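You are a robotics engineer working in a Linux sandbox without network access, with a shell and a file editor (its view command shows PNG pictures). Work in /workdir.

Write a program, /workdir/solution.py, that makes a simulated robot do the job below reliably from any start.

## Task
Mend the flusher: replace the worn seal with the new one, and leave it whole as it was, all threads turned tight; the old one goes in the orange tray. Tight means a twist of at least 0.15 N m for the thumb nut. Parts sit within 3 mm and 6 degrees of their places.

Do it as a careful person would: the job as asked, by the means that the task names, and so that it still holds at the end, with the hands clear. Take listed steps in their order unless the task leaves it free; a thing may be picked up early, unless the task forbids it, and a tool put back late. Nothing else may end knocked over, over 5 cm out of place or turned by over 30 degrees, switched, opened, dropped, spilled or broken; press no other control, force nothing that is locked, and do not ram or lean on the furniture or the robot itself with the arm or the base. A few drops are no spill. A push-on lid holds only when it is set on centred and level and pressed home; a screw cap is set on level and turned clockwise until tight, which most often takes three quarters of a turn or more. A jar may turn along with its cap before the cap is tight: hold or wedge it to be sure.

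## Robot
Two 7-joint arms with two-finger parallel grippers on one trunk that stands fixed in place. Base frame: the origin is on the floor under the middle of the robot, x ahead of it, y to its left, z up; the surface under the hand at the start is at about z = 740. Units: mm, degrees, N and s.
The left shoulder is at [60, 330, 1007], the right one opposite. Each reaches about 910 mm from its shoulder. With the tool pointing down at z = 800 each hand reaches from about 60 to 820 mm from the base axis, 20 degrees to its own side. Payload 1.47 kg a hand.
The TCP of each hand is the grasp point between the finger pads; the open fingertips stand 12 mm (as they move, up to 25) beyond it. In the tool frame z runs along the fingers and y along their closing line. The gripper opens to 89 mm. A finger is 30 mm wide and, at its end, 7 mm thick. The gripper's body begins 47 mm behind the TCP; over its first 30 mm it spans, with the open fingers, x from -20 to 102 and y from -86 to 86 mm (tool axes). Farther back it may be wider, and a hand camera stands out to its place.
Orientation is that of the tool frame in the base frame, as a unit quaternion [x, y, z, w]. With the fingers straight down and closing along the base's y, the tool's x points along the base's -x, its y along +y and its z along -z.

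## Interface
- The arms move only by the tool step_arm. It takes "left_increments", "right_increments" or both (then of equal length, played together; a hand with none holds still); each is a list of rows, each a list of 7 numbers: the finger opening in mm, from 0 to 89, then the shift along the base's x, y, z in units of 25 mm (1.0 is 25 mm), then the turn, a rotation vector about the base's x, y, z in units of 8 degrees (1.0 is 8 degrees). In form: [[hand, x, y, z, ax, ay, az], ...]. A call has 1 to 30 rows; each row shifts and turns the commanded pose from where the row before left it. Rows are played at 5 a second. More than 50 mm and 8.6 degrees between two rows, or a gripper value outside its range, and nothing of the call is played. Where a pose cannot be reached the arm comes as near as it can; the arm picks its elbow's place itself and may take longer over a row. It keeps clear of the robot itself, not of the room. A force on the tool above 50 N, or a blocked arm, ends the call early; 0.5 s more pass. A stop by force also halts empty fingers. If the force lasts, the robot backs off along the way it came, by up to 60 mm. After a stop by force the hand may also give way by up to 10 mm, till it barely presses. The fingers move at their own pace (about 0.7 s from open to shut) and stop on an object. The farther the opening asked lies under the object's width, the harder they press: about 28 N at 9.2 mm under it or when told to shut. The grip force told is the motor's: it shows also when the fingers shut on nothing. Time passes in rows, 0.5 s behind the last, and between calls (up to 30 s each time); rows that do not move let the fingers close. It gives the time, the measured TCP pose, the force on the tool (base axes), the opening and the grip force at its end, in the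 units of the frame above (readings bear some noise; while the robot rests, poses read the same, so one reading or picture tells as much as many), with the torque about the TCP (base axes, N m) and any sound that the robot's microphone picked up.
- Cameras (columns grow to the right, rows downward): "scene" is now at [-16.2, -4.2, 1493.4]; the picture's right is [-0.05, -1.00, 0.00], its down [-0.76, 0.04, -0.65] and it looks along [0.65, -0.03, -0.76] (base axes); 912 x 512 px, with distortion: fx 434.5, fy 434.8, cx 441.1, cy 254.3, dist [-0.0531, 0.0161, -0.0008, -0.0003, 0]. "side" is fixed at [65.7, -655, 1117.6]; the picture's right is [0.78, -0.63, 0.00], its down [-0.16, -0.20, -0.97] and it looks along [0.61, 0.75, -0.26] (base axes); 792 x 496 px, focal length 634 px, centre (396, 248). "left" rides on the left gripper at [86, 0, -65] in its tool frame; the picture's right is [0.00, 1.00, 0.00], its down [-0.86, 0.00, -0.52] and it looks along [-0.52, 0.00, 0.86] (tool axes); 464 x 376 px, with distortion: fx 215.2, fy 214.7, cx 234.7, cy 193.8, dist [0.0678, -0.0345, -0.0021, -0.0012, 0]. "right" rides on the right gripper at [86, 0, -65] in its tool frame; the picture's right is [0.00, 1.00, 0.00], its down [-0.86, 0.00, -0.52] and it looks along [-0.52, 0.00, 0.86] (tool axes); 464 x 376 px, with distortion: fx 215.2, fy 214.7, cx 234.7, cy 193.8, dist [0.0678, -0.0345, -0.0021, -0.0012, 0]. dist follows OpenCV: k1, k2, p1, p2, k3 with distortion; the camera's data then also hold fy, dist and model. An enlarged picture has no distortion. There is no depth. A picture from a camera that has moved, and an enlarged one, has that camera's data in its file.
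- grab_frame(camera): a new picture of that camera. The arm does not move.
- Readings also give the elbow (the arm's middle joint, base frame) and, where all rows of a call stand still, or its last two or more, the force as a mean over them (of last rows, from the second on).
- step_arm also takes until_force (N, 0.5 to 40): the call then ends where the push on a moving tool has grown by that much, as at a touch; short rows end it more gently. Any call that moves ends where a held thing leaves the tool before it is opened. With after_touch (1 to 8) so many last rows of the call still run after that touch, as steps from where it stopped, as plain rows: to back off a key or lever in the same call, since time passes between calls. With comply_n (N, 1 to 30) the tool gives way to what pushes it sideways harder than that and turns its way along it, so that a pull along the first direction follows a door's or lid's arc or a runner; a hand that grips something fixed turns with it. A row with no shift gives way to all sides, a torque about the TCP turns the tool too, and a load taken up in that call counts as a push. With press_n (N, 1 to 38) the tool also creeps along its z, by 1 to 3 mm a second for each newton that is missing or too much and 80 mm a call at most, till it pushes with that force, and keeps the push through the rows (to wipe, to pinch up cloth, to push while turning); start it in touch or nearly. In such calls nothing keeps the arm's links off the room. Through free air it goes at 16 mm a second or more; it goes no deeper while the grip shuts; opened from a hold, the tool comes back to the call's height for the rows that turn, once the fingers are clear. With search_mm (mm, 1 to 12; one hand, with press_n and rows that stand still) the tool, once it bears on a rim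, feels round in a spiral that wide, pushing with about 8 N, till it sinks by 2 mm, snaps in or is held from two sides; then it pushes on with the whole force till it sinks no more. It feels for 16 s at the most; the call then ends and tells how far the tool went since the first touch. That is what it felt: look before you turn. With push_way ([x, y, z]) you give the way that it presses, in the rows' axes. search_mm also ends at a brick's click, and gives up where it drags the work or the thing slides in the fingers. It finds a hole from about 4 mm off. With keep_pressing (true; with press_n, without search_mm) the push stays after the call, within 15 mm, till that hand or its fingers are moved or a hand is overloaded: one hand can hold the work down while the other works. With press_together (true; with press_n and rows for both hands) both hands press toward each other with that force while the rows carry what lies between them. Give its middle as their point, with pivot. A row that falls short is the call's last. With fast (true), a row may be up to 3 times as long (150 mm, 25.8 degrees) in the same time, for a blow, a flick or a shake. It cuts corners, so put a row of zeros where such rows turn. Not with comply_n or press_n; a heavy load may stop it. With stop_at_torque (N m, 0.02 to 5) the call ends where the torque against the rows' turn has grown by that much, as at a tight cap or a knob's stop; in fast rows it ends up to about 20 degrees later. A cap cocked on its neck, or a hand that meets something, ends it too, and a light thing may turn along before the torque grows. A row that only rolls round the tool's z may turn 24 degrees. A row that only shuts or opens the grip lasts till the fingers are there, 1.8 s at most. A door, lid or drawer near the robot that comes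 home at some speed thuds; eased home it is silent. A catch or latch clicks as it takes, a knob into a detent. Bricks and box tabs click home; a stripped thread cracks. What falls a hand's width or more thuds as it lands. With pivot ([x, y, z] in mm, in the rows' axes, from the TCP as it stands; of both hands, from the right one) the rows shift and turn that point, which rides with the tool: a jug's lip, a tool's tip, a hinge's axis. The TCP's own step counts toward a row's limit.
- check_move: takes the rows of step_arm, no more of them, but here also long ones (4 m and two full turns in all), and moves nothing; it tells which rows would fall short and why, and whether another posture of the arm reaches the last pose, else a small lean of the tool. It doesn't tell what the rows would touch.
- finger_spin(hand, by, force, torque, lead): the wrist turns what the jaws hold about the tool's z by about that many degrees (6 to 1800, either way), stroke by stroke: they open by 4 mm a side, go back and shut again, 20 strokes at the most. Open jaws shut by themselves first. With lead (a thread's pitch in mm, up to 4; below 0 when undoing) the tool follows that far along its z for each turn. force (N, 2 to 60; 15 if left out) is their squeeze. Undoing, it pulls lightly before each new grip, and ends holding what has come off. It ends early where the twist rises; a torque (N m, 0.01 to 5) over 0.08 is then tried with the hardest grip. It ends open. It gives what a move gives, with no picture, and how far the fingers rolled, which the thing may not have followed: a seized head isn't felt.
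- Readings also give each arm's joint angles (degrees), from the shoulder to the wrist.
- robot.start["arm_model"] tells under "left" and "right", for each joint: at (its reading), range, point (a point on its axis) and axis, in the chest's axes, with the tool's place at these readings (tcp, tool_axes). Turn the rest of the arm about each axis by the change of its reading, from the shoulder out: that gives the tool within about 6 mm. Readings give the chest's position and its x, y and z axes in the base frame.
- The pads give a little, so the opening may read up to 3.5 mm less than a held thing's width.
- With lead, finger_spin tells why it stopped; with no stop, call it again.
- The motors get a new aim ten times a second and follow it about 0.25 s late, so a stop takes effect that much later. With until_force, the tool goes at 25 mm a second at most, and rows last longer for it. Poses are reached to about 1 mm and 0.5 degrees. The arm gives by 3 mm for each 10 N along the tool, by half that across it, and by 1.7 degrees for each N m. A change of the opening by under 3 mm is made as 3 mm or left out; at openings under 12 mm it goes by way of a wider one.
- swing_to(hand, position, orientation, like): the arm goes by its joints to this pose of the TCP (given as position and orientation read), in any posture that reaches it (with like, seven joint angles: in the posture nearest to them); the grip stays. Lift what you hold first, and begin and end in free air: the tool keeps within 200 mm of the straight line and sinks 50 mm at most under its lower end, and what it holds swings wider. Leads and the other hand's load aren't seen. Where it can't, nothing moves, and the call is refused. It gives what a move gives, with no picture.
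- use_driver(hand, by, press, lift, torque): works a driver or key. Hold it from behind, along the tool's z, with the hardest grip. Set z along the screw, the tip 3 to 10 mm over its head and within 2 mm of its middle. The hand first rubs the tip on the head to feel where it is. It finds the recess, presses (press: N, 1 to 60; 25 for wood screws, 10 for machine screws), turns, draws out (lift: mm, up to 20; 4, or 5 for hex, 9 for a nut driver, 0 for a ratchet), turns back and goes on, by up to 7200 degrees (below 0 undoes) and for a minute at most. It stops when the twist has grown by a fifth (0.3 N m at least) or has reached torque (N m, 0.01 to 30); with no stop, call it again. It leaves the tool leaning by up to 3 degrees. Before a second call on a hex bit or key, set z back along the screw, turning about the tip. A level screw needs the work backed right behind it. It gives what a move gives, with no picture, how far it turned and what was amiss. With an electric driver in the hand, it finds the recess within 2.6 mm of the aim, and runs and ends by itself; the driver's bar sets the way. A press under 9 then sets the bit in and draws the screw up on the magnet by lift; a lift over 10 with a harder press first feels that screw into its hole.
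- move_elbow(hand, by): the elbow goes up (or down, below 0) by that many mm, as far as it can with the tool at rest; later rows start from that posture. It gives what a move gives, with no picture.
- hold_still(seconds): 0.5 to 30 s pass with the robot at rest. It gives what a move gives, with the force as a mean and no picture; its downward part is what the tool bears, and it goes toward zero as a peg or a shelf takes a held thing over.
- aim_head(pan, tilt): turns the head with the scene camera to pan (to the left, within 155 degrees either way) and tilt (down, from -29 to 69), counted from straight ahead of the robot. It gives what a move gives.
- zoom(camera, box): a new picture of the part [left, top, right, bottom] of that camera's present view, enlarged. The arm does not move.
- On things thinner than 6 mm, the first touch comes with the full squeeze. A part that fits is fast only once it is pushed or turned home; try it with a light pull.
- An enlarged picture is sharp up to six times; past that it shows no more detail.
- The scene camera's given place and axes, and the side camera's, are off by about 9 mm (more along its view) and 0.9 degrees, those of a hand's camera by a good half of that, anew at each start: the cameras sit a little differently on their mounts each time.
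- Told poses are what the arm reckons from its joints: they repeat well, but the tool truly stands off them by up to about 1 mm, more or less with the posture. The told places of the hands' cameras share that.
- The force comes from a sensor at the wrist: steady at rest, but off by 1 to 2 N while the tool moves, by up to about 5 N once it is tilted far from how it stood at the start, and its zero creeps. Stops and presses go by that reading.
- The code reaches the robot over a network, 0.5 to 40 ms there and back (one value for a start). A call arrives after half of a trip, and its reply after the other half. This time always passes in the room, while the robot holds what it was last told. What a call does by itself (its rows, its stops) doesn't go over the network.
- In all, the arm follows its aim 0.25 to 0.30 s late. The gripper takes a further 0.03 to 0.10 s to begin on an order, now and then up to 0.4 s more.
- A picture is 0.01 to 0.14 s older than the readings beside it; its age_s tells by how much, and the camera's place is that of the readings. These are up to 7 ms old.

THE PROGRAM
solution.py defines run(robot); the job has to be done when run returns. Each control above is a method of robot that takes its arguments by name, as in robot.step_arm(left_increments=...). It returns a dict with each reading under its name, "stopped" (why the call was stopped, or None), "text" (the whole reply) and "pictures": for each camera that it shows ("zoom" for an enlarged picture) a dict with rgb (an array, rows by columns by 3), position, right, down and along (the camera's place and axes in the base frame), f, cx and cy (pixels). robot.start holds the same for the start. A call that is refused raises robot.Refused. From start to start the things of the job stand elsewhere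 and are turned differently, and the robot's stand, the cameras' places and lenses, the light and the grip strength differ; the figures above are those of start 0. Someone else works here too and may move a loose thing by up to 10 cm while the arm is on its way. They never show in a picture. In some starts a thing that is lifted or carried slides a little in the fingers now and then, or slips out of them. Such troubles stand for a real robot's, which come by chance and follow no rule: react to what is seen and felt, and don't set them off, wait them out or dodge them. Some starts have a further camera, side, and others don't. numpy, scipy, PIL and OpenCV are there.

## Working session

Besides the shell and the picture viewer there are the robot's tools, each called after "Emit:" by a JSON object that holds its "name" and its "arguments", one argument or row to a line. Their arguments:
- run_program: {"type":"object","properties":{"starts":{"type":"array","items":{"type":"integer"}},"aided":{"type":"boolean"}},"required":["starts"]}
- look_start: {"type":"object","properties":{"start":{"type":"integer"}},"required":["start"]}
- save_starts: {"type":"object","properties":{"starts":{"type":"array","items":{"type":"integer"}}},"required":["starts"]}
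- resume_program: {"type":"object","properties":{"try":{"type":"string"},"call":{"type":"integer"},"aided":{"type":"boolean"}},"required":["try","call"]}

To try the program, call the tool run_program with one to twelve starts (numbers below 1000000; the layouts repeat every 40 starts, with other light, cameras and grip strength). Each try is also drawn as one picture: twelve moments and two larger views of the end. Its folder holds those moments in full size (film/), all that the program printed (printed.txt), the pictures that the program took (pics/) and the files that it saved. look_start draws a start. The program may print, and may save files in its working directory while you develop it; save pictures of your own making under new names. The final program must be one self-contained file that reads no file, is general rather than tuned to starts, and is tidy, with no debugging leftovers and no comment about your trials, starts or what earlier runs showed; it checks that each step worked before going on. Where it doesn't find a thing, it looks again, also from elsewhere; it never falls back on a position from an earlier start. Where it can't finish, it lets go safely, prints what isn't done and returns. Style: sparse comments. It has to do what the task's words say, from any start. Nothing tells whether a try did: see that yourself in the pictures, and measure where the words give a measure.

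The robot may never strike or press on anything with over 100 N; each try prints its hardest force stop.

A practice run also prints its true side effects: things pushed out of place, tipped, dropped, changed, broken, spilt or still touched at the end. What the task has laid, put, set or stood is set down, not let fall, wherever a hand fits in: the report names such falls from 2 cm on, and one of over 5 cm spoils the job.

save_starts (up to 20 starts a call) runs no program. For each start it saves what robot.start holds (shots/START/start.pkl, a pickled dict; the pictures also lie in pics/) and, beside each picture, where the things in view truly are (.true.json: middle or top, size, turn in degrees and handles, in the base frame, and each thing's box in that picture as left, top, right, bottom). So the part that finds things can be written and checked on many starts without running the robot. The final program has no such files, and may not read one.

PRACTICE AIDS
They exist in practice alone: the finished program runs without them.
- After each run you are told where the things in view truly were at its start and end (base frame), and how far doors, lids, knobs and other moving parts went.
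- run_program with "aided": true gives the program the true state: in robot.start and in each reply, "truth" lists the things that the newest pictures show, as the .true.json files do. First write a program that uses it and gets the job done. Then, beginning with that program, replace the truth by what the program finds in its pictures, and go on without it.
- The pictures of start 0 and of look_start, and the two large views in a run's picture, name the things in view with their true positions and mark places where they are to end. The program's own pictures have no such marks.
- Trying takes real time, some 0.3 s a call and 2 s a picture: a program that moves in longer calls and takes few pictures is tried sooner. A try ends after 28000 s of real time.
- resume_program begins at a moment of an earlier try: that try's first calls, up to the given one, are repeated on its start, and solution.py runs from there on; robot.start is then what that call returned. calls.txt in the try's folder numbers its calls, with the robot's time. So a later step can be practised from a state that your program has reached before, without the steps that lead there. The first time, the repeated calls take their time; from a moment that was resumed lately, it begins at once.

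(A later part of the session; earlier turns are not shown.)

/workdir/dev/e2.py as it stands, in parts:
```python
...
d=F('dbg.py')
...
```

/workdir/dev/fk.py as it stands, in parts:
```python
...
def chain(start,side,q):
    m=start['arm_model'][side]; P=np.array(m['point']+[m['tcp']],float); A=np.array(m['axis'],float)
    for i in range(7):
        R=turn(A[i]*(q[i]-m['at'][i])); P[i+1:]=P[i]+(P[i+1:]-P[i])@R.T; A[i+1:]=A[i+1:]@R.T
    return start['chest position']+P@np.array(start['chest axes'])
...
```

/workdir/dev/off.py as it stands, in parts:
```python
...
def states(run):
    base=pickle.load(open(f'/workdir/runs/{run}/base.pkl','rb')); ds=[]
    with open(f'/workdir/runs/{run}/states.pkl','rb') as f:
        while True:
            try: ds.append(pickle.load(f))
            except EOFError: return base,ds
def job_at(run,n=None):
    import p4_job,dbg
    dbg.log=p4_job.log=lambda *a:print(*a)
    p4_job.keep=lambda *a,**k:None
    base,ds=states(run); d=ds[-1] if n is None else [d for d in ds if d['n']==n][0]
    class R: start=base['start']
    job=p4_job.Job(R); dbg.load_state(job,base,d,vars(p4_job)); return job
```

```bash
cd /workdir; sed -n 60,191p runs/058_start333/trace.txt | cut -c1-210; cat runs/058_start333/printed.txt; tail -70 runs/058_start333/log.txt | cut -c1-220
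```

```text
428 841.2 step_arm right n17 g40 d[ 0.   0.  81.4] p[654.7, -115.5, 926.3] F[0.4, -0.1, -0.3] T[0.04, 0.0, 0.04] w40.0 j[ 9. 26. 13. 92. -8. 52.  5.] None []
429 842.4 step_arm right n2 g40 d[1.9 0.3 3.2] p[656.7, -115.5, 928.6] F[0.3, -0.2, -0.3] T[0.04, -0.02, 0.03] w40.0 j[11. 35. 13. 75. -8. 71.  4.] None []
430 843.4 hold_still right n1 g0 d[0 0 0] p[656.8, -115.4, 929.0] F[0.1, -0.1, -0.2] T[0.05, -0.03, 0.03] w40.0 j[11. 35. 13. 75. -8. 71.  4.] None []
433 846.2 step_arm right n4 g60 d[ -46.7 -123.4    0. ] p[610.3, -238.2, 929.4] F[0.2, -0.1, -0.2] T[0.03, -0.02, 0.03] w60.0 j[  2.  19.   9. 100.  -3.  62.   6.] None []
434 853.6 step_arm right n30 g60 d[ -51.2 -135.5  -34.9] p[559.2, -374.3, 893.0] F[0.3, -0.1, -0.3] T[0.04, 0.0, 0.03] w60.0 j[ -7.  11.   2. 117.  -1.  53.   4.] None []
435 860.1 step_arm right n30 g60 d[ -51.5 -135.6  -34.2] p[507.9, -509.2, 860.0] F[0.2, 0.0, 0.0] T[0.03, -0.01, 0.03] w60.0 j[-16.  10.  -6. 123.   2.  47.   1.] None []
436 865.3 step_arm right n23 g60 d[ -38.  -100.2  -26.2] p[468.9, -610.3, 834.9] F[0.2, -0.2, -0.1] T[0.05, -0.02, 0.03] w60.0 j[-23.  15. -12. 121.   4.  44.  -3.] None []
437 866.3 hold_still right n1 g0 d[0 0 0] p[468.8, -610.0, 834.9] F[0.3, -0.2, -0.1] T[0.05, -0.01, 0.03] w60.0 j[-23.  15. -12. 121.   4.  44.  -3.] None []
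439 873.5 step_arm right n5 g60 d[-125.  -129.7    0. ] p[343.3, -739.8, 835.0] F[0.4, -0.3, -0.2] T[0.06, -0.01, 0.04] w60.0 j[-50.   9.  -3. 139.  56.  11. -72.] None []
440 876.1 step_arm right n5 g60 d[117.4 136.6  -3. ] p[461.0, -602.8, 832.8] F[0.2, 0.2, -0.5] T[0.01, -0.04, 0.02] w60.0 j[-87.  41.  59. 155.  21. -60. -40.] None []
441 877.6 move_elbow right n1 g0 d[0 0 0] p[461.5, -603.2, 831.5] F[0.3, -0.3, -0.1] T[0.06, -0.02, 0.05] w60.0 j[-46.  24.  12. 157.   3. -55.  -6.] None ['right hand out of reach, approached as far as the arm
442 878.6 hold_still right n1 g0 d[0 0 0] p[461.7, -603.2, 831.8] F[0.4, -0.4, 0.0] T[0.07, 0.0, 0.06] w60.0 j[-46.  24.  12. 157.   3. -55.  -6.] None []
444 880.5 step_arm right n1 g60 d[-1.2  0.3  0. ] p[460.6, -603.0, 831.9] F[0.7, -0.4, 0.0] T[0.07, 0.01, 0.03] w60.0 j[-45.  24.  12. 157.   4. -56.  -6.] None []
445 883.7 step_arm right n13 g60 d[ -0.1   0.  -61.7] p[460.2, -602.6, 770.6] F[0.6, -0.4, -0.2] T[0.07, -0.01, 0.04] w60.0 j[-43.  40.  10. 151.   3. -66.  -7.] None []
446 884.6 step_arm right n1 g32 d[0. 0. 0.] p[460.3, -602.8, 770.6] F[0.5, -0.4, 0.0] T[0.08, 0.0, 0.05] w43.5 j[-44.  40.  10. 151.   3. -66.  -7.] None []
447 885.8 step_arm right n3 g32 d[ 0.  0. 30.] p[460.4, -602.1, 800.5] F[0.5, -0.4, -0.2] T[0.07, -0.01, 0.04] w43.5 j[-44.  32.  10. 154.   3. -62.  -7.] None []
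449 889.3 step_arm right n7 g32 d[ -69.6 -170.8   27.9] p[398.9, -754.2, 826.1] F[0.6, -0.2, -0.3] T[0.05, 0.03, 0.03] w43.2 j[-94.  22.  40. 126. -29.  21. -15.] stopped in row 7 (right hand): the force on the
451 896.0 step_arm right n30 g32 d[ 22.9 144.7 -17. ] p[423.3, -609.8, 807.6] F[-0.2, -0.1, 0.0] T[0.02, -0.11, 0.0] w43.2 j[-65.  41.  36.  94. -20.  85.  12.] None ['stops so far: 1, the hardest at 50 N']
452 896.9 step_arm right n2 g32 d[0.  9.9 0.4] p[423.0, -600.1, 808.2] F[-0.3, -0.2, 0.0] T[0.04, -0.12, -0.01] w43.2 j[-64.  42.  35.  92. -19.  89.  15.] None ['stops so far: 1, the hardest at 50 N']
453 897.7 step_arm right n1 g32 d[ 0.  0. -5.] p[423.0, -600.1, 803.2] F[-0.2, -0.1, 0.0] T[0.03, -0.11, 0.0] w43.2 j[-64.  43.  35.  92. -19.  88.  15.] None ['stops so far: 1, the hardest at 50 N']
454 899.2 step_arm right n4 g32 d[  0.1   0.1 -17.1] p[422.9, -600.2, 785.8] F[-0.2, -0.2, 0.1] T[0.03, -0.11, 0.0] w43.2 j[-63.  44.  34.  92. -19.  86.  14.] None ['stops so far: 1, the hardest at 50 N']
455 902.4 step_arm right n23 g32 d[  0.   0. -27.] p[423.3, -600.2, 773.2] F[-0.2, 0.0, 0.4] T[0.03, -0.11, -0.01] w43.2 j[-63.  46.  33.  92. -20.  85.  15.] stopped in row 14 (right hand): the force on the to
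456 903.4 step_arm right n1 g58 d[0. 0. 0.] p[423.3, -600.2, 773.2] F[-0.2, 0.0, 0.1] T[0.01, -0.11, 0.01] w58.5 j[-63.  46.  33.  92. -20.  85.  15.] None ['stops so far: 1, the hardest at 50 N']
457 904.9 step_arm right n5 g58 d[ 0.  0. 62.] p[423.1, -599.8, 835.2] F[-0.3, 0.0, -0.2] T[0.03, -0.1, -0.01] w58.5 j[-63.  39.  34.  91. -16.  91.  13.] None ['stops so far: 1, the hardest at 50 N']
458 906.0 hold_still right n1 g0 d[0 0 0] p[422.9, -599.6, 835.0] F[-0.3, -0.1, 0.0] T[0.03, -0.1, -0.01] w58.5 j[-63.  39.  34.  91. -16.  91.  13.] None ['stops so far: 1, the hardest at 50 N']
460 908.5 step_arm right n1 g60 d[0.  0.  4.6] p[422.8, -599.6, 839.7] F[-0.3, 0.0, 0.0] T[0.02, -0.1, -0.01] w58.5 j[-63.  39.  34.  91. -16.  92.  13.] None ['stops so far: 1, the hardest at 50 N']
461 910.3 step_arm right n6 g60 d[-75.4 -94.6   0. ] p[347.5, -695.1, 840.1] F[0.5, -0.2, 0.0] T[0.04, 0.01, 0.03] w58.5 j[-89.   6.  36. 137.  -2.  28. -15.] None ['stops so far: 1, the hardest at 50 N']
462 912.6 step_arm right n6 g60 d[ 48.9 110.9  -0.1] p[396.9, -583.7, 840.4] F[0.5, -0.4, 0.2] T[0.07, 0.01, 0.03] w58.5 j[-89.  30.  55. 168.  14. -64. -27.] None ['stops so far: 1, the hardest at 50 N']
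463 913.7 hold_still right n1 g0 d[0 0 0] p[396.3, -583.5, 839.5] F[0.6, -0.4, 0.1] T[0.08, 0.0, 0.04] w58.5 j[-89.  30.  55. 168.  15. -64. -27.] None ['stops so far: 1, the hardest at 50 N']
465 915.5 step_arm right n1 g60 d[-0.6  0.2  0. ] p[394.9, -583.1, 839.5] F[0.6, -0.4, 0.1] T[0.08, 0.01, 0.04] w58.5 j[-88.  31.  55. 168.  15. -65. -27.] None ['stops so far: 1, the hardest at 50 N']
466 918.7 step_arm right n13 g60 d[  0.3  -0.1 -62. ] p[395.7, -583.2, 777.1] F[0.6, -0.3, 0.1] T[0.07, 0.01, 0.03] w58.5 j[-79.  50.  41. 162.   8. -78. -34.] None ['stops so far: 1, the hardest at 50 N']
467 919.6 step_arm right n1 g32 d[0. 0. 0.] p[395.7, -583.2, 777.0] F[0.6, -0.3, 0.1] T[0.07, 0.01, 0.03] w44.0 j[-79.  50.  41. 162.   8. -78. -34.] None ['stops so far: 1, the hardest at 50 N']
468 920.8 step_arm right n3 g32 d[ 0.  0. 30.] p[395.0, -583.7, 807.3] F[0.5, -0.4, 0.1] T[0.07, 0.01, 0.03] w44.0 j[-83.  42.  48. 165.  12. -73. -32.] None ['stops so far: 1, the hardest at 50 N']
470 923.1 step_arm right n4 g32 d[-70.   0.   0.] p[325.5, -583.9, 807.3] F[0.7, -0.4, -0.1] T[0.07, 0.04, 0.03] w44.0 j[-91.  -3.  31. 166. -53. -15.  32.] None ['stops so far: 1, the hardest at 50 N']
471 926.7 step_arm right n8 g32 d[156.9 -35.    0.1] p[482.7, -618.4, 807.7] F[-0.2, -0.2, -0.1] T[0.03, -0.09, 0.0] w43.2 j[-14.  54. -32.  70.  21.  98. -13.] None ['stops so far: 1, the hardest at 50 N']
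472 927.5 step_arm right n1 g32 d[-0.  -0.  -3.4] p[482.5, -618.8, 804.1] F[-0.2, 0.0, -0.1] T[0.01, -0.1, 0.01] w43.2 j[-14.  54. -32.  71.  21.  97. -13.] None ['stops so far: 1, the hardest at 50 N']
473 928.5 hold_still right n1 g0 d[0 0 0] p[482.5, -618.8, 804.2] F[-0.2, 0.0, -0.1] T[0.02, -0.1, 0.01] w43.2 j[-14.  54. -32.  71.  21.  97. -13.] None ['stops so far: 1, the hardest at 50 N']
475 929.6 step_arm right n1 g32 d[-0.8  1.2 -4.3] p[481.3, -617.8, 799.8] F[-0.2, 0.0, -0.1] T[0.02, -0.1, 0.01] w43.2 j[-14.  54. -32.  71.  21.  96. -13.] None ['stops so far: 1, the hardest at 50 N']
476 931.0 step_arm right n4 g32 d[  0.1   0.1 -17. ] p[481.2, -617.8, 782.9] F[-0.1, 0.0, -0.1] T[0.02, -0.09, 0.01] w43.2 j[-14.  56. -32.  72.  21.  95. -13.] None ['stops so far: 1, the hardest at 50 N']
477 934.2 step_arm right n23 g32 d[  0.   0. -27.] p[481.6, -617.7, 769.6] F[0.0, -0.1, 0.3] T[0.0, -0.08, 0.03] w43.2 j[-15.  57. -31.  72.  22.  93. -13.] stopped in row 14 (right hand): the force on the tool
478 935.2 step_arm right n1 g58 d[0. 0. 0.] p[481.6, -617.7, 769.5] F[0.0, 0.0, 0.1] T[0.01, -0.07, 0.03] w58.5 j[-15.  57. -31.  72.  22.  93. -13.] None ['stops so far: 1, the hardest at 50 N']
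479 936.7 step_arm right n5 g58 d[ 0.  0. 62.] p[481.0, -617.0, 831.6] F[-0.2, 0.0, -0.1] T[0.03, -0.09, 0.01] w58.5 j[-14.  51. -32.  71.  19. 100. -12.] None ['stops so far: 1, the hardest at 50 N']
480 937.7 hold_still right n1 g0 d[0 0 0] p[481.3, -617.4, 831.3] F[-0.1, 0.0, 0.0] T[0.02, -0.09, 0.01] w58.5 j[-14.  51. -32.  70.  19. 100. -12.] None ['stops so far: 1, the hardest at 50 N']
482 940.6 step_arm right n5 g60 d[-11.5   7.4   2.3] p[470.2, -609.3, 834.0] F[0.5, -0.2, -0.1] T[0.04, 0.01, 0.04] w58.5 j[  4.  20. -40. 121.  17.  45. -12.] None ['stops so far: 1, the hardest at 50 N']
483 941.6 hold_still right n1 g0 d[0 0 0] p[470.2, -609.5, 833.9] F[0.5, -0.2, 0.1] T[0.04, 0.02, 0.04] w58.5 j[  4.  20. -40. 121.  17.  45. -12.] None ['stops so far: 1, the hardest at 50 N']
485 943.4 step_arm right n1 g60 d[-0.8  0.2  0. ] p[469.2, -609.4, 834.1] F[0.5, -0.1, -0.2] T[0.03, 0.01, 0.04] w58.5 j[  4.  20. -40. 121.  17.  45. -12.] None ['stops so far: 1, the hardest at 50 N']
486 946.6 step_arm right n13 g60 d[  0.   -0.  -62.1] p[469.3, -609.8, 771.5] F[0.5, -0.3, -0.1] T[0.07, 0.01, 0.04] w58.5 j[  0.  28. -36. 121.  26.  38. -19.] None ['stops so far: 1, the hardest at 50 N']
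487 947.5 step_arm right n1 g32 d[0. 0. 0.] p[469.4, -609.9, 771.6] F[0.5, -0.3, 0.0] T[0.06, 0.01, 0.04] w43.2 j[  0.  28. -36. 121.  26.  38. -19.] None ['stops so far: 1, the hardest at 50 N']
488 948.6 step_arm right n3 g32 d[ 0.  0. 30.] p[469.4, -610.0, 801.4] F[0.6, -0.2, -0.3] T[0.05, 0.03, 0.04] w43.2 j[  2.  24. -38. 121.  22.  42. -16.] None ['stops so far: 1, the hardest at 50 N']
489 950.0 step_arm right n4 g32 d[ 0.  0. 90.] p[469.5, -609.6, 891.9] F[0.8, -0.1, -0.3] T[0.03, 0.06, 0.04] w43.2 j[  7.  13. -43. 117.  12.  54.  -9.] None ['stops so far: 1, the hardest at 50 N']
490 952.6 step_arm right n10 g32 d[ 78.5 241.4  37.9] p[548.4, -368.8, 929.2] F[0.5, -0.5, -0.1] T[0.09, 0.02, 0.04] w43.2 j[ 23.   7. -29. 116.   4.  58.  -0.] None ['stops so far: 1, the hardest at 50 N']
491 955.1 step_arm right n10 g32 d[ 78.5 241.5   0.1] p[627.0, -128.0, 929.8] F[0.6, -0.4, 0.0] T[0.07, 0.02, 0.04] w43.2 j[ 33.  28. -17.  86.   9.  67.  -6.] None ['stops so far: 1, the hardest at 50 N']
492 956.2 hold_still right n1 g0 d[0 0 0] p[626.5, -127.9, 929.8] F[0.4, -0.2, -0.1] T[0.05, 0.0, 0.04] w43.2 j[ 33.  28. -17.  86.   9.  67.  -6.] None ['stops so far: 1, the hardest at 50 N']
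496 957.7 step_arm right n2 g32 d[30.2 11.5  5.9] p[656.4, -115.3, 935.3] F[0.3, 0.0, -0.3] T[0.02, -0.01, 0.04] w43.2 j[ 31.  36. -16.  74.  10.  72.  -5.] None ['stops so far: 1, the hardest at 50 N']
497 959.0 step_arm right n4 g32 d[  0.1  -0.1 -15.9] p[656.5, -115.9, 919.6] F[0.4, -0.2, -0.1] T[0.04, 0.01, 0.04] w43.2 j[ 31.  36. -16.  76.  10.  70.  -6.] None ['stops so far: 1, the hardest at 50 N']
498 960.8 step_arm right n6 g32 d[ 0.  0. -7.] p[656.4, -116.1, 912.1] F[0.4, -0.2, -0.1] T[0.04, 0.01, 0.04] w43.2 j[ 31.  36. -16.  77.  10.  69.  -6.] None ['stops so far: 1, the hardest at 50 N']
499 962.7 step_arm right n6 g32 d[  0.   0. -29.] p[656.5, -116.2, 883.4] F[0.4, -0.2, -0.3] T[0.05, 0.0, 0.03] w43.2 j[ 31.  38. -16.  79.  10.  65.  -6.] None ['stops so far: 1, the hardest at 50 N']
500 964.5 step_arm right n6 g32 d[ 0.  0. -7.] p[656.5, -116.0, 876.0] F[0.6, -0.1, -0.2] T[0.06, 0.01, 0.04] w43.2 j[ 31.  38. -16.  80.  10.  64.  -6.] None ['stops so far: 1, the hardest at 50 N']
501 966.2 step_arm right n6 g32 d[  0.   0. -29.] p[656.6, -115.8, 847.1] F[0.5, -0.3, -0.3] T[0.06, 0.01, 0.04] w43.2 j[ 31.  40. -15.  82.  11.  60.  -6.] None ['stops so far: 1, the hardest at 50 N']
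502 968.3 step_arm right n9 g32 d[  0.   0. -10.] p[656.7, -115.5, 843.6] F[0.6, -0.2, 0.4] T[0.05, 0.01, 0.04] w43.2 j[ 31.  40. -15.  82.  11.  60.  -6.] stopped in row 8 (right hand): the force on the tool c
503 969.2 step_arm right n1 g60 d[0. 0. 0.] p[656.6, -115.5, 843.5] F[0.5, -0.3, 0.0] T[0.06, 0.02, 0.04] w60.5 j[ 31.  40. -15.  82.  11.  60.  -6.] None ['stops so far: 1, the hardest at 50 N']
504 973.2 step_arm right n17 g60 d[ 0.   0.  82.4] p[656.3, -116.4, 924.9] F[0.5, -0.3, -0.2] T[0.07, 0.02, 0.03] w60.5 j[ 30.  36. -15.  76.   9.  70.  -5.] None ['stops so far: 1, the hardest at 50 N']
505 974.0 step_arm right n1 g60 d[-0.3 -0.3  1.8] p[656.1, -116.4, 926.8] F[0.5, -0.3, -0.2] T[0.07, 0.02, 0.04] w60.5 j[ 30.  36. -15.  75.   9.  71.  -5.] None ['stops so far: 1, the hardest at 50 N']
506 975.0 hold_still right n1 g0 d[0 0 0] p[656.1, -116.4, 926.7] F[0.4, -0.2, -0.1] T[0.05, 0.01, 0.04] w60.5 j[ 30.  36. -15.  75.   9.  71.  -5.] None ['stops so far: 1, the hardest at 50 N']
509 977.4 step_arm right n3 g74 d[ 40.7 -85.4   0. ] p[696.5, -201.2, 926.7] F[0.4, -0.3, -0.1] T[0.06, 0.0, 0.04] w73.2 j[ 22.  40. -17.  69.  11.  73.  -6.] None ['stops so far: 1, the hardest at 50 N']
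510 978.6 step_arm right n2 g74 d[ 13.7 -28.6 -53.5] p[710.8, -229.9, 872.9] F[0.6, -0.5, -0.4] T[0.09, 0.03, 0.04] w73.2 j[ 20.  44. -17.  70.  12.  67.  -6.] None ['stops so far: 1, the hardest at 50 N']
511 979.6 hold_still right n1 g0 d[0 0 0] p[710.3, -229.4, 873.4] F[0.3, -0.2, -0.2] T[0.05, 0.0, 0.04] w73.2 j[ 20.  44. -17.  71.  12.  67.  -6.] None ['stops so far: 1, the hardest at 50 N']
513 981.3 step_arm right n1 g74 d[ 0.8 -1.   0. ] p[711.4, -231.8, 873.4] F[0.3, -0.2, -0.2] T[0.05, -0.02, 0.04] w73.2 j[ 19.  44. -17.  70.  12.  67.  -6.] None ['stops so far: 1, the hardest at 50 N']
514 984.4 step_arm right n13 g74 d[ -0.    0.2 -61.8] p[711.2, -231.6, 810.9] F[0.4, -0.3, 0.0] T[0.07, -0.01, 0.05] w73.2 j[ 19.  48. -16.  74.  13.  60.  -7.] None ['stops so far: 1, the hardest at 50 N']
515 985.6 step_arm right n1 g46 d[0. 0. 0.] p[711.1, -231.4, 811.1] F[0.2, -0.1, 0.2] T[0.07, -0.03, 0.04] w57.5 j[ 19.  48. -16.  74.  13.  60.  -7.] None ['stops so far: 1, the hardest at 50 N']
516 986.7 step_arm right n3 g46 d[ 0.  0. 30.] p[710.7, -232.2, 840.6] F[0.4, -0.3, -0.9] T[0.06, 0.0, 0.04] w57.5 j[ 19.  46. -16.  73.  13.  63.  -7.] None ['stops so far: 1, the hardest at 50 N']
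517 988.5 step_arm right n5 g46 d[-22.8  25.6 128.5] p[687.8, -206.2, 969.8] F[0.5, -0.3, -0.4] T[0.06, 0.02, 0.04] w57.5 j[ 22.  37. -18.  67.  11.  78.  -6.] None ['stops so far: 1, the hardest at 50 N']
518 989.9 step_arm right n4 g46 d[-68.5  76.8  -0.2] p[619.5, -129.5, 969.7] F[0.5, -0.4, -0.5] T[0.07, 0.03, 0.05] w57.5 j[ 32.  25. -15.  84.   6.  71.  -4.] None ['stops so far: 1, the hardest at 50 N']
519 991.0 hold_still right n1 g0 d[0 0 0] p[619.5, -129.3, 969.5] F[0.5, -0.3, -0.6] T[0.06, 0.01, 0.04] w57.5 j[ 32.  25. -15.  84.   7.  72.  -4.] None ['stops so far: 1, the hardest at 50 N']
523 992.6 step_arm right n2 g46 d[36.8 13.8  5.7] p[656.9, -115.5, 975.0] F[0.5, -0.2, -0.6] T[0.04, 0.02, 0.04] w57.5 j[ 29.  34. -14.  69.   8.  78.  -4.] None ['stops so far: 1, the hardest at 50 N']
524 994.0 step_arm right n4 g46 d[ -0.2  -0.1 -16. ] p[656.8, -115.7, 958.7] F[0.4, -0.4, -0.6] T[0.07, 0.01, 0.05] w57.5 j[ 29.  35. -14.  71.   8.  75.  -4.] None ['stops so far: 1, the hardest at 50 N']
525 995.7 step_arm right n6 g46 d[ 0.  0. -7.] p[656.9, -115.9, 951.8] F[0.4, -0.4, -0.6] T[0.07, 0.0, 0.05] w57.5 j[ 29.  35. -14.  72.   8.  74.  -4.] None ['stops so far: 1, the hardest at 50 N']
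526 997.9 step_arm right n8 g46 d[  0.   0. -39.] p[656.7, -115.7, 912.8] F[0.4, -0.1, -0.6] T[0.04, 0.0, 0.05] w57.5 j[ 29.  36. -14.  77.   8.  68.  -4.] None ['stops so far: 1, the hardest at 50 N']
< truncated lines 79-94 >
... 831.0] F[0.6, -0.5, -0.1] T[0.06, -0.02, 0.03] w44.8 j[-70.  26.  23. 156.   7. -56. -12.] None ['stops so far: 1, the hardest at 50 N']
546 1045.0 hold_still right n1 g0 d[0 0 0] p[381.6, -702.0, 830.6] F[0.5, -0.4, -0.1] T[0.06, -0.02, 0.04] w44.8 j[-70.  26.  23. 156.   7. -56. -12.] None ['stops so far: 1, the hardest at 50 N']
548 1046.8 step_arm right n1 g45 d[-0.4  0.9  0. ] p[381.7, -701.1, 830.8] F[0.4, -0.3, -0.1] T[0.05, -0.02, 0.04] w44.8 j[-70.  26.  23. 156.   7. -56. -12.] None ['stops so far: 1, the hardest at 50 N']
549 1049.9 step_arm right n13 g45 d[ -0.1   0.  -62.1] p[380.8, -701.4, 768.3] F[0.5, -0.2, 0.0] T[0.05, -0.01, 0.02] w44.8 j[-68.  42.  19. 150.   5. -66. -14.] None ['stops so far: 1, the hardest at 50 N']
550 1051.0 step_arm right n1 g17 d[0. 0. 0.] p[380.8, -701.3, 768.2] F[0.5, -0.3, -0.1] T[0.04, -0.01, 0.02] w28.8 j[-68.  42.  19. 150.   5. -66. -14.] None ['stops so far: 1, the hardest at 50 N']
551 1052.2 step_arm right n3 g17 d[ 0.  0. 30.] p[380.8, -700.8, 798.3] F[0.5, -0.3, -0.2] T[0.05, -0.02, 0.03] w28.8 j[-69.  35.  22. 153.   6. -61. -14.] None ['stops so far: 1, the hardest at 50 N']
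553 1055.3 step_arm right n12 g17 d[48.7  1.3  3.1] p[429.9, -699.9, 802.1] F[-0.1, 0.0, 0.1] T[0.01, -0.1, 0.02] w28.8 j[-24.  54. -28.  70.  10.  94. -24.] None ['stops so far: 1, the hardest at 50 N']
554 1056.0 step_arm right n1 g17 d[ 0.   0.1 -5.1] p[430.4, -700.1, 796.7] F[-0.2, 0.0, 0.1] T[0.01, -0.11, 0.02] w28.8 j[-24.  54. -28.  70.  10.  93. -24.] None ['stops so far: 1, the hardest at 50 N']
555 1057.4 step_arm right n4 g17 d[ -0.1   0.1 -17. ] p[429.8, -699.8, 779.4] F[-0.2, 0.1, -0.1] T[0.0, -0.08, 0.03] w28.8 j[-24.  56. -27.  70.  10.  91. -24.] None ['stops so far: 1, the hardest at 50 N']
556 1060.3 step_arm right n23 g17 d[  0.   0. -27.] p[430.0, -700.0, 768.8] F[-0.2, -0.1, 0.4] T[0.01, -0.09, 0.02] w28.8 j[-24.  57. -27.  70.  10.  90. -24.] stopped in row 12 (right hand): the force on the t
557 1061.2 step_arm right n1 g43 d[0. 0. 0.] p[430.0, -700.0, 768.8] F[-0.2, 0.0, 0.1] T[0.01, -0.1, 0.02] w42.8 j[-24.  57. -27.  70.  10.  90. -24.] None ['stops so far: 1, the hardest at 50 N']
558 1062.8 step_arm right n5 g43 d[ 0.  0. 62.] p[430.7, -699.4, 830.7] F[-0.1, 0.1, -0.2] T[0.01, -0.06, 0.03] w42.8 j[-24.  52. -28.  69.   9.  97. -24.] None ['stops so far: 1, the hardest at 50 N']
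559 1063.8 hold_still right n1 g0 d[0 0 0] p[430.4, -699.8, 830.4] F[-0.2, 0.0, 0.0] T[0.01, -0.08, 0.02] w42.8 j[-24.  52. -28.  68.   9.  97. -24.] None ['stops so far: 1, the hardest at 50 N']
561 1067.8 step_arm right n12 g45 d[-37.5  12.7   1.9] p[393.5, -686.6, 833.2] F[0.6, -0.1, 0.0] T[0.03, 0.0, 0.04] w45.5 j[ -39.    7.  -12.  143.  136.   31. -154.] None ['stops so far: 1, the hardest at 50 N
562 1068.9 hold_still right n1 g0 d[0 0 0] p[393.3, -686.5, 833.0] F[0.7, -0.2, -0.1] T[0.04, 0.0, 0.04] w45.5 j[ -39.    7.  -12.  143.  135.   31. -154.] None ['stops so far: 1, the hardest at 50 N']
564 1070.8 step_arm right n1 g45 d[-0.8  0.3  0. ] p[392.1, -686.3, 833.0] F[0.7, -0.3, 0.0] T[0.04, 0.01, 0.05] w45.5 j[ -39.    7.  -12.  144.  135.   31. -154.] None ['stops so far: 1, the hardest at 50 N']
565 1073.9 step_arm right n13 g45 d[  0.   -0.1 -61.9] p[392.6, -686.8, 771.2] F[1.0, -0.3, 0.1] T[0.04, 0.03, 0.03] w45.5 j[ -42.   19.  -12.  142.  142.   41. -162.] None ['stops so far: 1, the hardest at 50 
566 1075.1 step_arm right n1 g17 d[0. 0. 0.] p[392.2, -686.7, 770.3] F[0.7, -0.2, -0.1] T[0.03, 0.0, 0.04] w30.0 j[ -42.   19.  -12.  142.  142.   41. -162.] None ['stops so far: 1, the hardest at 50 N']
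567 1076.2 step_arm right n3 g17 d[ 0.  0. 30.] p[392.2, -686.0, 801.0] F[0.7, -0.3, -0.4] T[0.03, -0.02, 0.05] w30.0 j[ -41.   13.  -12.  143.  139.   36. -158.] None ['stops so far: 1, the hardest at 50 N']
569 1079.5 step_arm right n12 g17 d[ 28.6 -14.8  -2.4] p[421.0, -700.7, 798.6] F[0.0, 0.1, -0.2] T[-0.01, -0.06, 0.03] w30.0 j[-31.  53. -24.  70.  15.  95.  -9.] None ['stops so far: 1, the hardest at 50 N']
570 1080.5 hold_still right n1 g0 d[0 0 0] p[421.1, -700.5, 798.4] F[0.1, 0.1, -0.2] T[-0.01, -0.05, 0.04] w30.0 j[-31.  53. -24.  70.  15.  95.  -9.] None ['stops so far: 1, the hardest at 50 N']
572 1081.5 step_arm right n1 g17 d[-0.3  0.  -5.1] p[421.3, -700.2, 793.2] F[-0.2, 0.1, -0.3] T[0.01, -0.08, 0.02] w30.0 j[-31.  54. -23.  69.  15.  95.  -9.] None ['stops so far: 1, the hardest at 50 N']
573 1082.8 step_arm right n4 g17 d[ -0.2  -0.2 -16.9] p[420.7, -700.6, 776.2] F[0.1, -0.1, -0.3] T[0.03, -0.04, 0.03] w30.0 j[-31.  55. -23.  70.  16.  93.  -9.] None ['stops so far: 1, the hardest at 50 N']
574 1085.3 step_arm right n23 g17 d[  0.   0. -27.] p[421.2, -701.1, 768.9] F[-0.1, 0.2, 0.4] T[0.0, -0.06, 0.02] w30.0 j[-32.  56. -23.  69.  16.  93.  -9.] stopped in row 10 (right hand): the force on the too
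575 1086.2 step_arm right n1 g43 d[0. 0. 0.] p[421.2, -701.1, 768.9] F[-0.1, 0.1, 0.0] T[0.0, -0.08, 0.02] w42.8 j[-32.  56. -23.  69.  16.  93.  -9.] None ['stops so far: 1, the hardest at 50 N']
576 1087.8 step_arm right n5 g43 d[ 0.  0. 62.] p[420.5, -700.6, 830.7] F[-0.2, 0.1, -0.2] T[0.0, -0.08, 0.01] w42.8 j[-32.  51. -23.  68.  14. 100.  -9.] None ['stops so far: 1, the hardest at 50 N']
577 1088.8 hold_still right n1 g0 d[0 0 0] p[420.5, -700.7, 830.6] F[-0.1, 0.1, -0.1] T[0.0, -0.06, 0.02] w42.8 j[-32.  51. -23.  67.  14. 100.  -9.] None ['stops so far: 1, the hardest at 50 N']
579 1091.4 step_arm right n5 g45 d[-10.8  10.2  -1.3] p[409.6, -690.3, 829.5] F[0.5, -0.3, -0.1] T[0.05, 0.01, 0.04] w46.0 j[-19.  19. -28. 120.  13.  44.  -9.] None ['stops so far: 1, the hardest at 50 N']
580 1092.4 hold_still right n1 g0 d[0 0 0] p[409.8, -690.3, 829.5] F[0.3, 0.0, -0.3] T[0.01, -0.01, 0.04] w46.0 j[-19.  19. -28. 120.  13.  44.  -9.] None ['stops so far: 1, the hardest at 50 N']
582 1094.1 step_arm right n1 g45 d[-0.5  0.2  0. ] p[409.8, -690.3, 829.5] F[0.2, -0.1, -0.1] T[0.03, -0.02, 0.03] w46.0 j[-19.  19. -28. 120.  13.  44.  -9.] None ['stops so far: 1, the hardest at 50 N']
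583 1097.3 step_arm right n13 g45 d[ -0.1   0.  -62. ] p[409.2, -690.5, 767.0] F[0.4, -0.1, -0.1] T[0.01, 0.01, 0.04] w46.0 j[-22.  27. -25. 121.  19.  36. -13.] None ['stops so far: 1, the hardest at 50 N']
584 1098.4 step_arm right n1 g17 d[0. 0. 0.] p[409.3, -690.5, 766.5] F[0.4, -0.1, -0.1] T[0.01, -0.01, 0.04] w30.0 j[-22.  27. -25. 121.  19.  36. -13.] None ['stops so far: 1, the hardest at 50 N']
585 1099.6 step_arm right n3 g17 d[ 0.  0. 30.] p[409.0, -690.3, 797.5] F[0.4, -0.1, -0.4] T[0.03, 0.0, 0.03] w30.0 j[-20.  23. -26. 121.  16.  40. -11.] None ['stops so far: 1, the hardest at 50 N']
586 1101.0 step_arm right n4 g17 d[ 0.  0. 90.] p[408.5, -690.2, 886.2] F[0.3, 0.0, -0.4] T[0.01, -0.01, 0.04] w30.0 j[-18.  13. -30. 117.   8.  52.  -6.] None ['stops so far: 1, the hardest at 50 N']
587 1103.8 step_arm right n11 g17 d[112.4 282.9  37.3] p[520.8, -408.3, 923.8] F[0.4, 0.0, -0.2] T[0.02, 0.0, 0.04] w16.8 j[  2.   2. -12. 122.   1.  56.   3.] stopped in row 11 (right hand): the held thing lef
588 1105.1 step_arm right n1 g89 d[-0.3  0.1 12.2] p[520.3, -408.4, 935.8] F[0.4, -0.2, -0.2] T[0.04, 0.0, 0.04] w88.8 j[  2.   1. -12. 121.   0.  58.  -0.] None ['stops so far: 1, the hardest at 50 N']
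589 1106.2 hold_still right n1 g0 d[0 0 0] p[520.3, -408.4, 935.8] F[0.4, -0.2, -0.1] T[0.04, 0.0, 0.04] w88.8 j[  2.   1. -12. 121.   0.  58.  -0.] None ['stops so far: 1, the hardest at 50 N']
592 1109.4 step_arm right n6 g89 d[-47.6 -10.5 196.2] p[473.0, -418.7, 1131.6] F[0.6, -0.4, -0.5] T[0.06, 0.02, 0.05] w88.8 j[  1. -10. -12. 100.  -2.  89.   3.] None ['stops so far: 1, the hardest at 50 N']
593 1110.9 step_arm right n4 g89 d[-142.9  -31.4    0.1] p[330.1, -449.8, 1132.0] F[0.4, -0.1, -0.1] T[0.02, 0.02, 0.05] w88.8 j[ -5. -35. -12. 120.  -7.  94.   8.] None ['stops so far: 1, the hardest at 50 N']
Trying again: the right arm didn't get where it was sent (fell short).
Trying again: the right arm didn't get where it was sent (stopped in row 7 (right hand): the force on the tool passed its limit at 50 N (the readings are from after the stop); the commanded pose is now the measured one).
Trying again: the thumb nut isn't in the hand.
Trying again: the thumb nut is out of reach.
Trying again: the thumb nut is out of reach.
Trying again: the thumb nut is out of reach.
Stopped: the thumb nut is out of reach.
Not done: the thumb nut isn't in its place.
Not done: the rod cap isn't in its place.
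[560 1064s]   spot thumb nut 8 14 (0.56, (-0.4), ([-0.9,  0.4, -0. ]), 'err [-0.5 -0.8  0.1] tilt 90')
[560 1064s]   ends thumb nut False 0.58 8.8 0.09 err [ 4.9 -3.4] tilt 90
[560 1064s] STEP ['valve cage'] []
[561 1068s]       # step_arm {} | None ['stops so far: 1, the hardest at 50 N'] [393.5, -686.6, 833.2] 45.5 [ -39.    7.  -12.  143.  136.   31. -154.]
[562 1069s]       # hold_still {'seconds': 0.5} | None ['stops so far: 1, the hardest at 50 N'] [393.3, -686.5, 833.0] 45.5 [ -39.    7.  -12.  143.  135.   31. -154.]
[563 1069s]   spot thumb nut 8 14 (0.56, (0.4), ([-0.9,  0.4,  0. ]), 'err [-1.  -0.4  0.7] tilt 90')
[563 1069s]   ends thumb nut False 0.99 7.1 0.02 err [ 4.4 -3. ] tilt 90
[564 1071s]       # step_arm {} | None ['stops so far: 1, the hardest at 50 N'] [392.1, -686.3, 833.0] 45.5 [ -39.    7.  -12.  144.  135.   31. -154.]
[565 1074s]       # step_arm {'until_force': 6} | None ['stops so far: 1, the hardest at 50 N'] [392.6, -686.8, 771.2] 45.5 [ -42.   19.  -12.  142.  142.   41. -162.]
[566 1075s]       # step_arm {} | None ['stops so far: 1, the hardest at 50 N'] [392.2, -686.7, 770.3] 30.0 [ -42.   19.  -12.  142.  142.   41. -162.]
[566 1075s]   grip thumb nut 30.0 [ 0.7 -0.2 -0.1]
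[567 1076s]       # step_arm {} | None ['stops so far: 1, the hardest at 50 N'] [392.2, -686.0, 801.0] 30.0 [ -41.   13.  -12.  143.  139.   36. -158.]
[567 1076s] STEP ['valve cage'] ['thumb nut']
[569 1080s]       # step_arm {} | None ['stops so far: 1, the hardest at 50 N'] [421.0, -700.7, 798.6] 30.0 [-31.  53. -24.  70.  15.  95.  -9.]
[570 1080s]       # hold_still {'seconds': 0.5} | None ['stops so far: 1, the hardest at 50 N'] [421.1, -700.5, 798.4] 30.0 [-31.  53. -24.  70.  15.  95.  -9.]
[571 1080s]   hold thumb nut 0.65 [ 0.2  0.1 -0.3] | 0.69 [ 1.2 -0.1 -1.3] [ 0.1  0.6 -0. ]  true err [ 0.7 -0.8 -0.2] tilt 1
[572 1082s]       # step_arm {} | None ['stops so far: 1, the hardest at 50 N'] [421.3, -700.2, 793.2] 30.0 [-31.  54. -23.  69.  15.  95.  -9.]
[573 1083s]       # step_arm {'until_force': 4} | None ['stops so far: 1, the hardest at 50 N'] [420.7, -700.6, 776.2] 30.0 [-31.  55. -23.  70.  16.  93.  -9.]
[574 1085s]       # step_arm {'until_force': 3} | stopped in row 10 (right hand): the force on the tool changed by as much as was asked; the commanded pose now lies on the row's line, as far along as the tool got ['stops
[574 1085s]   down thumb nut 5.4 [-0.1  0.2  0.4]
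[575 1086s]       # step_arm {} | None ['stops so far: 1, the hardest at 50 N'] [421.2, -701.1, 768.9] 42.8 [-32.  56. -23.  69.  16.  93.  -9.]
[576 1088s]       # step_arm {} | None ['stops so far: 1, the hardest at 50 N'] [420.5, -700.6, 830.7] 42.8 [-32.  51. -23.  68.  14. 100.  -9.]
[577 1089s]       # hold_still {'seconds': 0.5} | None ['stops so far: 1, the hardest at 50 N'] [420.5, -700.7, 830.6] 42.8 [-32.  51. -23.  67.  14. 100.  -9.]
[578 1089s]   spot thumb nut 8 14 (0.74, (0.0), ([0., 0., 1.]), 'err [-0.3 -0.6  0. ]')
[578 1089s]   ends thumb nut False 0.58 9.0 0.11 err [-0.3 -0.6]
[578 1089s] STEP ['valve cage'] []
[579 1091s]       # step_arm {} | None ['stops so far: 1, the hardest at 50 N'] [409.6, -690.3, 829.5] 46.0 [-19.  19. -28. 120.  13.  44.  -9.]
[580 1092s]       # hold_still {'seconds': 0.5} | None ['stops so far: 1, the hardest at 50 N'] [409.8, -690.3, 829.5] 46.0 [-19.  19. -28. 120.  13.  44.  -9.]
[581 1092s]   spot thumb nut 8 14 (0.66, (0.0), ([0., 0., 1.]), 'err [-0.8 -0.3  0. ]')
[581 1092s]   ends thumb nut True 0.87 7.7 0.05 err [-0.8 -0.3]
[582 1094s]       # step_arm {} | None ['stops so far: 1, the hardest at 50 N'] [409.8, -690.3, 829.5] 46.0 [-19.  19. -28. 120.  13.  44.  -9.]
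[583 1097s]       # step_arm {'until_force': 6} | None ['stops so far: 1, the hardest at 50 N'] [409.2, -690.5, 767.0] 46.0 [-22.  27. -25. 121.  19.  36. -13.]
[584 1098s]       # step_arm {} | None ['stops so far: 1, the hardest at 50 N'] [409.3, -690.5, 766.5] 30.0 [-22.  27. -25. 121.  19.  36. -13.]
[584 1098s]   grip thumb nut 30.0 [ 0.4 -0.1 -0.1]
[585 1100s]       # step_arm {} | None ['stops so far: 1, the hardest at 50 N'] [409.0, -690.3, 797.5] 30.0 [-20.  23. -26. 121.  16.  40. -11.]
[585 1100s] STEP ['valve cage'] ['thumb nut']
[586 1101s]       # step_arm {} | None ['stops so far: 1, the hardest at 50 N'] [408.5, -690.2, 886.2] 30.0 [-18.  13. -30. 117.   8.  52.  -6.]
[587 1104s]       # step_arm {} | stopped in row 11 (right hand): the held thing left the tool; the commanded pose is now the measured one ['heard: thud', 'stops so far: 1, the hardest at 50 N'] [520.8, -408.3, 923.8] 16
[587 1104s] TROUBLE the thumb nut isn't in the hand
[587 1104s] STEP ['valve cage'] []
[588 1105s]       # step_arm {} | None ['stops so far: 1, the hardest at 50 N'] [520.3, -408.4, 935.8] 88.8 [  2.   1. -12. 121.   0.  58.  -0.]
[589 1106s]       # hold_still {'seconds': 0.5} | None ['stops so far: 1, the hardest at 50 N'] [520.3, -408.4, 935.8] 88.8 [  2.   1. -12. 121.   0.  58.  -0.]
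[590 1106s]   spot thumb nut 150 1 (0.83, (0.0), ([0., 0., 1.]), 'err [ 0.  -0.6  0. ]')
[590 1106s] STEP ['valve cage'] []
[590 1106s] TROUBLE the thumb nut is out of reach
[590 1106s] STEP ['valve cage'] []
[590 1106s] TROUBLE the thumb nut is out of reach
[590 1106s] STEP ['valve cage'] []
[590 1106s] TROUBLE the thumb nut is out of reach
[590 1106s] STEP ['valve cage'] []
[590 1106s] TROUBLE the thumb nut is out of reach
[590 1106s] Traceback (most recent call last):
  File "solution.py", line 1844, in run
    job.work()
    ~~~~~~~~^^
  File "solution.py", line 1803, in work
    if not self.step():
           ~~~~~~~~~^^
  File "solution.py", line 1794, in step
    self.pick(due, [arm, self.other(arm)])
    ~~~~~~~~~^^^^^^^^^^^^^^^^^^^^^^^^^^^^^
  File "solution.py", line 1695, in pick
    self.pick(self.in_the_way(part, arms), arms)
              ~~~~~~~~~~~~~~~^^^^^^^^^^^^
  File "solution.py", line 1678, in in_the_way
    raise Trouble(f"the {part.name} is out of reach")
<run_path>.Trouble: the thumb nut is out of reach

[592 1109s]       # step_arm {} | None ['stops so far: 1, the hardest at 50 N'] [473.0, -418.7, 1131.6] 88.8 [  1. -10. -12. 100.  -2.  89.   3.]
[593 1111s]       # step_arm {} | None ['stops so far: 1, the hardest at 50 N'] [330.1, -449.8, 1132.0] 88.8 [ -5. -35. -12. 120.  -7.  94.   8.]
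```

View /workdir/runs/058_start333/film.png

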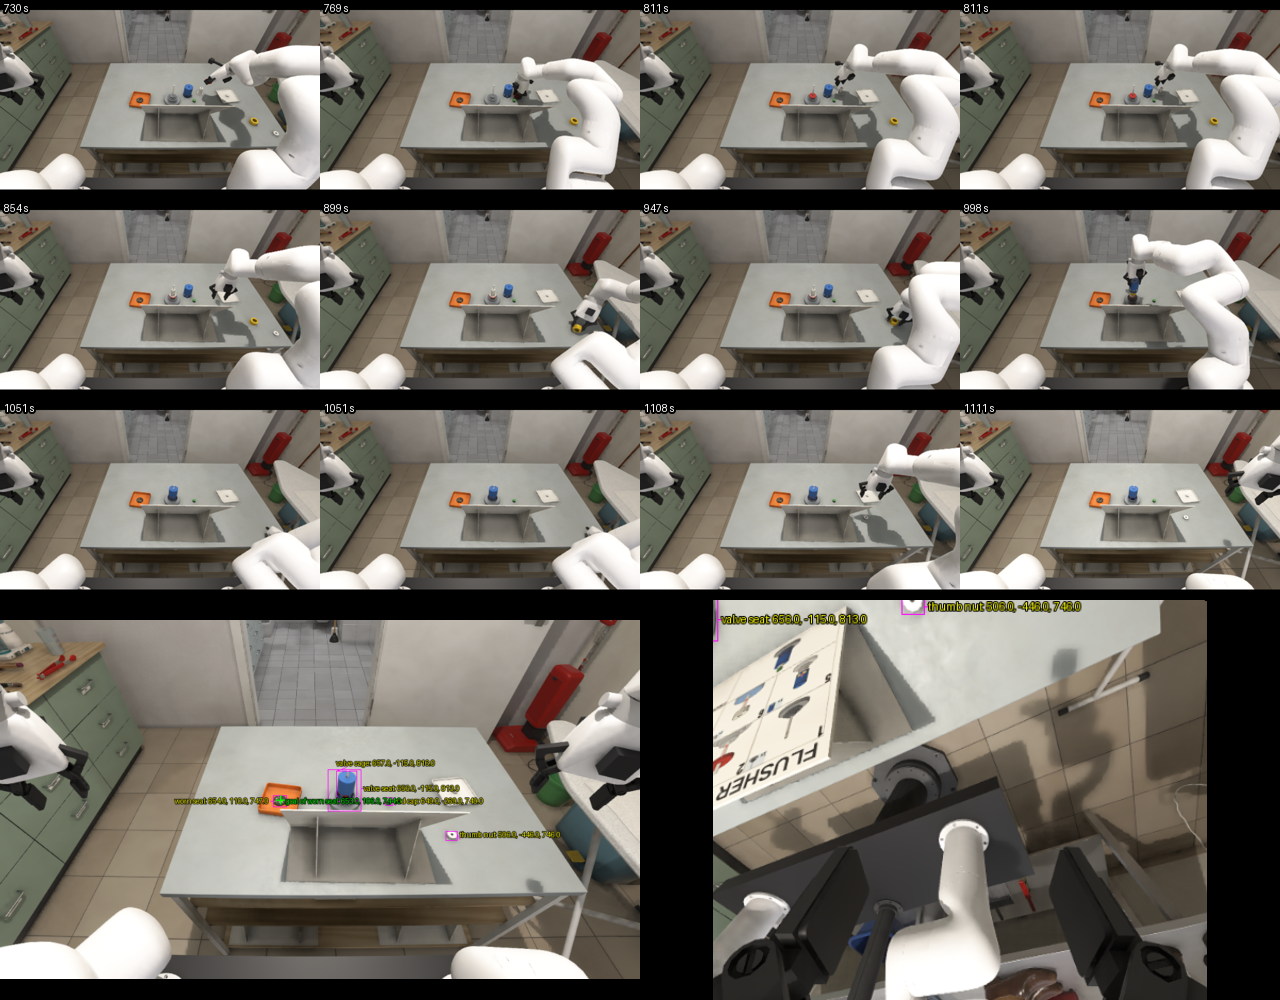

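```bash
cd /workdir/dev; cat off.py; cat fk.py; ls ../runs/058_start333/film ../runs/058_start333/pics | head -40; grep -n "^44[7-9]\|^45[01]" ../runs/058_start333/calls.txt | cut -c1-300
```

```text
import pickle,sys
sys.path.insert(0,'/workdir/dev')
def states(run):
    base=pickle.load(open(f'/workdir/runs/{run}/base.pkl','rb')); ds=[]
    with open(f'/workdir/runs/{run}/states.pkl','rb') as f:
        while True:
            try: ds.append(pickle.load(f))
            except EOFError: return base,ds
def job_at(run,n=None):
    import p4_job,dbg
    dbg.log=p4_job.log=lambda *a:print(*a)
    p4_job.keep=lambda *a,**k:None
    base,ds=states(run); d=ds[-1] if n is None else [d for d in ds if d['n']==n][0]
    class R: start=base['start']
    job=p4_job.Job(R); dbg.load_state(job,base,d,vars(p4_job)); return job
"""Least distance of the arm's links (from the joint readings) to the leaflet, call by call."""
import sys,re,pickle,numpy as np,off,p4_job,io,contextlib
from p4_job import *
np.set_printoptions(precision=0,suppress=True,linewidth=200)
def chain(start,side,q):
    m=start['arm_model'][side]; P=np.array(m['point']+[m['tcp']],float); A=np.array(m['axis'],float)
    for i in range(7):
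        R=turn(A[i]*(q[i]-m['at'][i])); P[i+1:]=P[i]+(P[i+1:]-P[i])@R.T; A[i+1:]=A[i+1:]@R.T
    return start['chest position']+P@np.array(start['chest axes'])
def gaps(run):
    base,ds=off.states(run); tree=cKDTree(base['leaflet'][:len(base['leaflet'])//2]); out=[]; last={}
    for l in open(f'/workdir/runs/{run}/trace.txt'):
        w=l.split(); side=w[3]; q=np.array(re.search(r'j\[(.*?)\]',l).group(1).split(),float)
        best=(999,)
        for s in np.linspace(0,1,8):
            P=chain(base['start'],side,q+(last.get(side,q)-q)*s)
            for name,a,b in(('upper',1,3),('fore',3,5),('wrist',5,6),('hand',6,7)):
                pts=np.linspace(P[a],P[b] if name!='hand' else (P[6]+P[7])/2,10); best=min(best,(tree.query(pts)[0].min(),name,round(s,1)))
        last[side]=q; out.append((best,l[:200].rstrip()))
    return out
if __name__=='__main__':
    for run in sys.argv[1:]:
        print(run)
        for b,l in sorted(gaps(run))[:7]: print('  ',round(b[0]),b[1:],l[:190])
../runs/058_start333/film:
00_730s.png
01_769s.png
02_811s.png
03_811s.png
04_854s.png
05_899s.png
06_947s.png
07_998s.png
08_1051s.png
09_1051s.png
10_1108s.png
11_1111s.png

../runs/058_start333/pics:
411_zoom.json
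411_zoom.png
416_zoom.json
416_zoom.png
428_zoom.json
428_zoom.png
429_zoom.json
429_zoom.png
430_zoom.json
430_zoom.png
449_zoom.json
449_zoom.png
450_zoom.json
450_zoom.png
456_zoom.json
456_zoom.png
465_zoom.json
465_zoom.png
466_zoom.json
466_zoom.png
467_zoom.json
467_zoom.png
477_zoom.json
477_zoom.png
478_zoom.json
447:447 885.8 s step_arm
448:448 886.8 s check_move
449:449 889.3 s step_arm
450:450 889.4 s check_move
451:451 896.0 s step_arm
```

```bash
cd /workdir/dev; cat > t25.py <<'E'
import off,fk,numpy as np,pickle
from p4_job import *
np.set_printoptions(precision=0,suppress=True,linewidth=200)
base,ds=off.states('058_start333')
print([d['n'] for d in ds])
job=off.job_at('058_start333',447)
print(job.bounds, job.leaflet.min(0), job.leaflet.max(0))
places,edge=job.table
print(places[edge>0].min(0),places[edge>0].max(0))
for q in ([-44,32,10,154,3,-62,-7],[-94,22,40,126,-29,21,-15]):
    print(fk.chain(base['start'],'right',np.array(q,float)))
E
PYTHONPATH=.:$PYTHONPATH python3 t25.py; sed -n '/^def bare_table/,/^def /p' p1_vision.py
```

```text
[357, 358, 367, 378, 400, 405, 414, 428, 432, 447, 449, 459, 468, 481, 488, 504, 508, 516, 533, 537, 551, 560, 567, 578, 585, 587, 590, 590, 590, 590]
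survey right at [ 656. -116.  740.] at [ 698. -524.  754.] at [654. 110. 744.] None
[[ 320. -780.]
 [ 940.  420.]] [ 330. -381.  740.] [ 543.   72. 1012.]
[ 330. -770.  740.] [1110.  410.  740.]
[[  60. -330. 1007.]
 [  60. -330. 1007.]
 [ 172. -438. 1256.]
 [ 209. -462. 1228.]
 [ 264. -461.  881.]
 [ 264. -461.  881.]
 [ 359. -538.  890.]
 [ 461. -610.  807.]]
[[  60. -330. 1007.]
 [  60. -330. 1007.]
 [  52. -440. 1279.]
 [  83. -479. 1264.]
 [ 278. -671. 1043.]
 [ 278. -671. 1043.]
 [ 360. -731.  974.]
 [ 393. -764.  831.]]
def bare_table(view, near):
    """Places on the table, and for each how far the nearest thing, edge or hidden spot is."""
    step = 5.0
    places, rgb, seen = from_above(view, np.array([600.0, 0.0, TABLE]), 850, step)
    levels = np.log(rgb + 8)
    tint = levels - levels.mean(2, keepdims=True)
    close = np.linalg.norm(places - at(near, TABLE), axis=2) < 250
    light = levels.mean(2) - np.median(levels.mean(2)[close & seen])
    mask = seen & (np.linalg.norm(tint - np.median(tint[close & seen], axis=0), axis=2) < 0.055)
    mask &= (light > -0.95) & (light < 0.4) & (places[..., 0] > STAND)
    mask &= cv2.morphologyEx(cv2.blur(light, (3, 3)), cv2.MORPH_GRADIENT, np.ones((4, 4))) < 0.1
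    mask = cv2.morphologyEx(cv2.medianBlur(mask.astype(np.uint8), 3), cv2.MORPH_OPEN, np.ones((9, 9)))
    _, labels = cv2.connectedComponents(mask, connectivity=4)
    table = labels == 1 + np.bincount(labels[close], minlength=2)[1:].argmax()
    room = step * cv2.distanceTransform(table.astype(np.uint8), cv2.DIST_L2, 5)
    return places[::4, ::4].reshape(-1, 3), room[::4, ::4].ravel()
```

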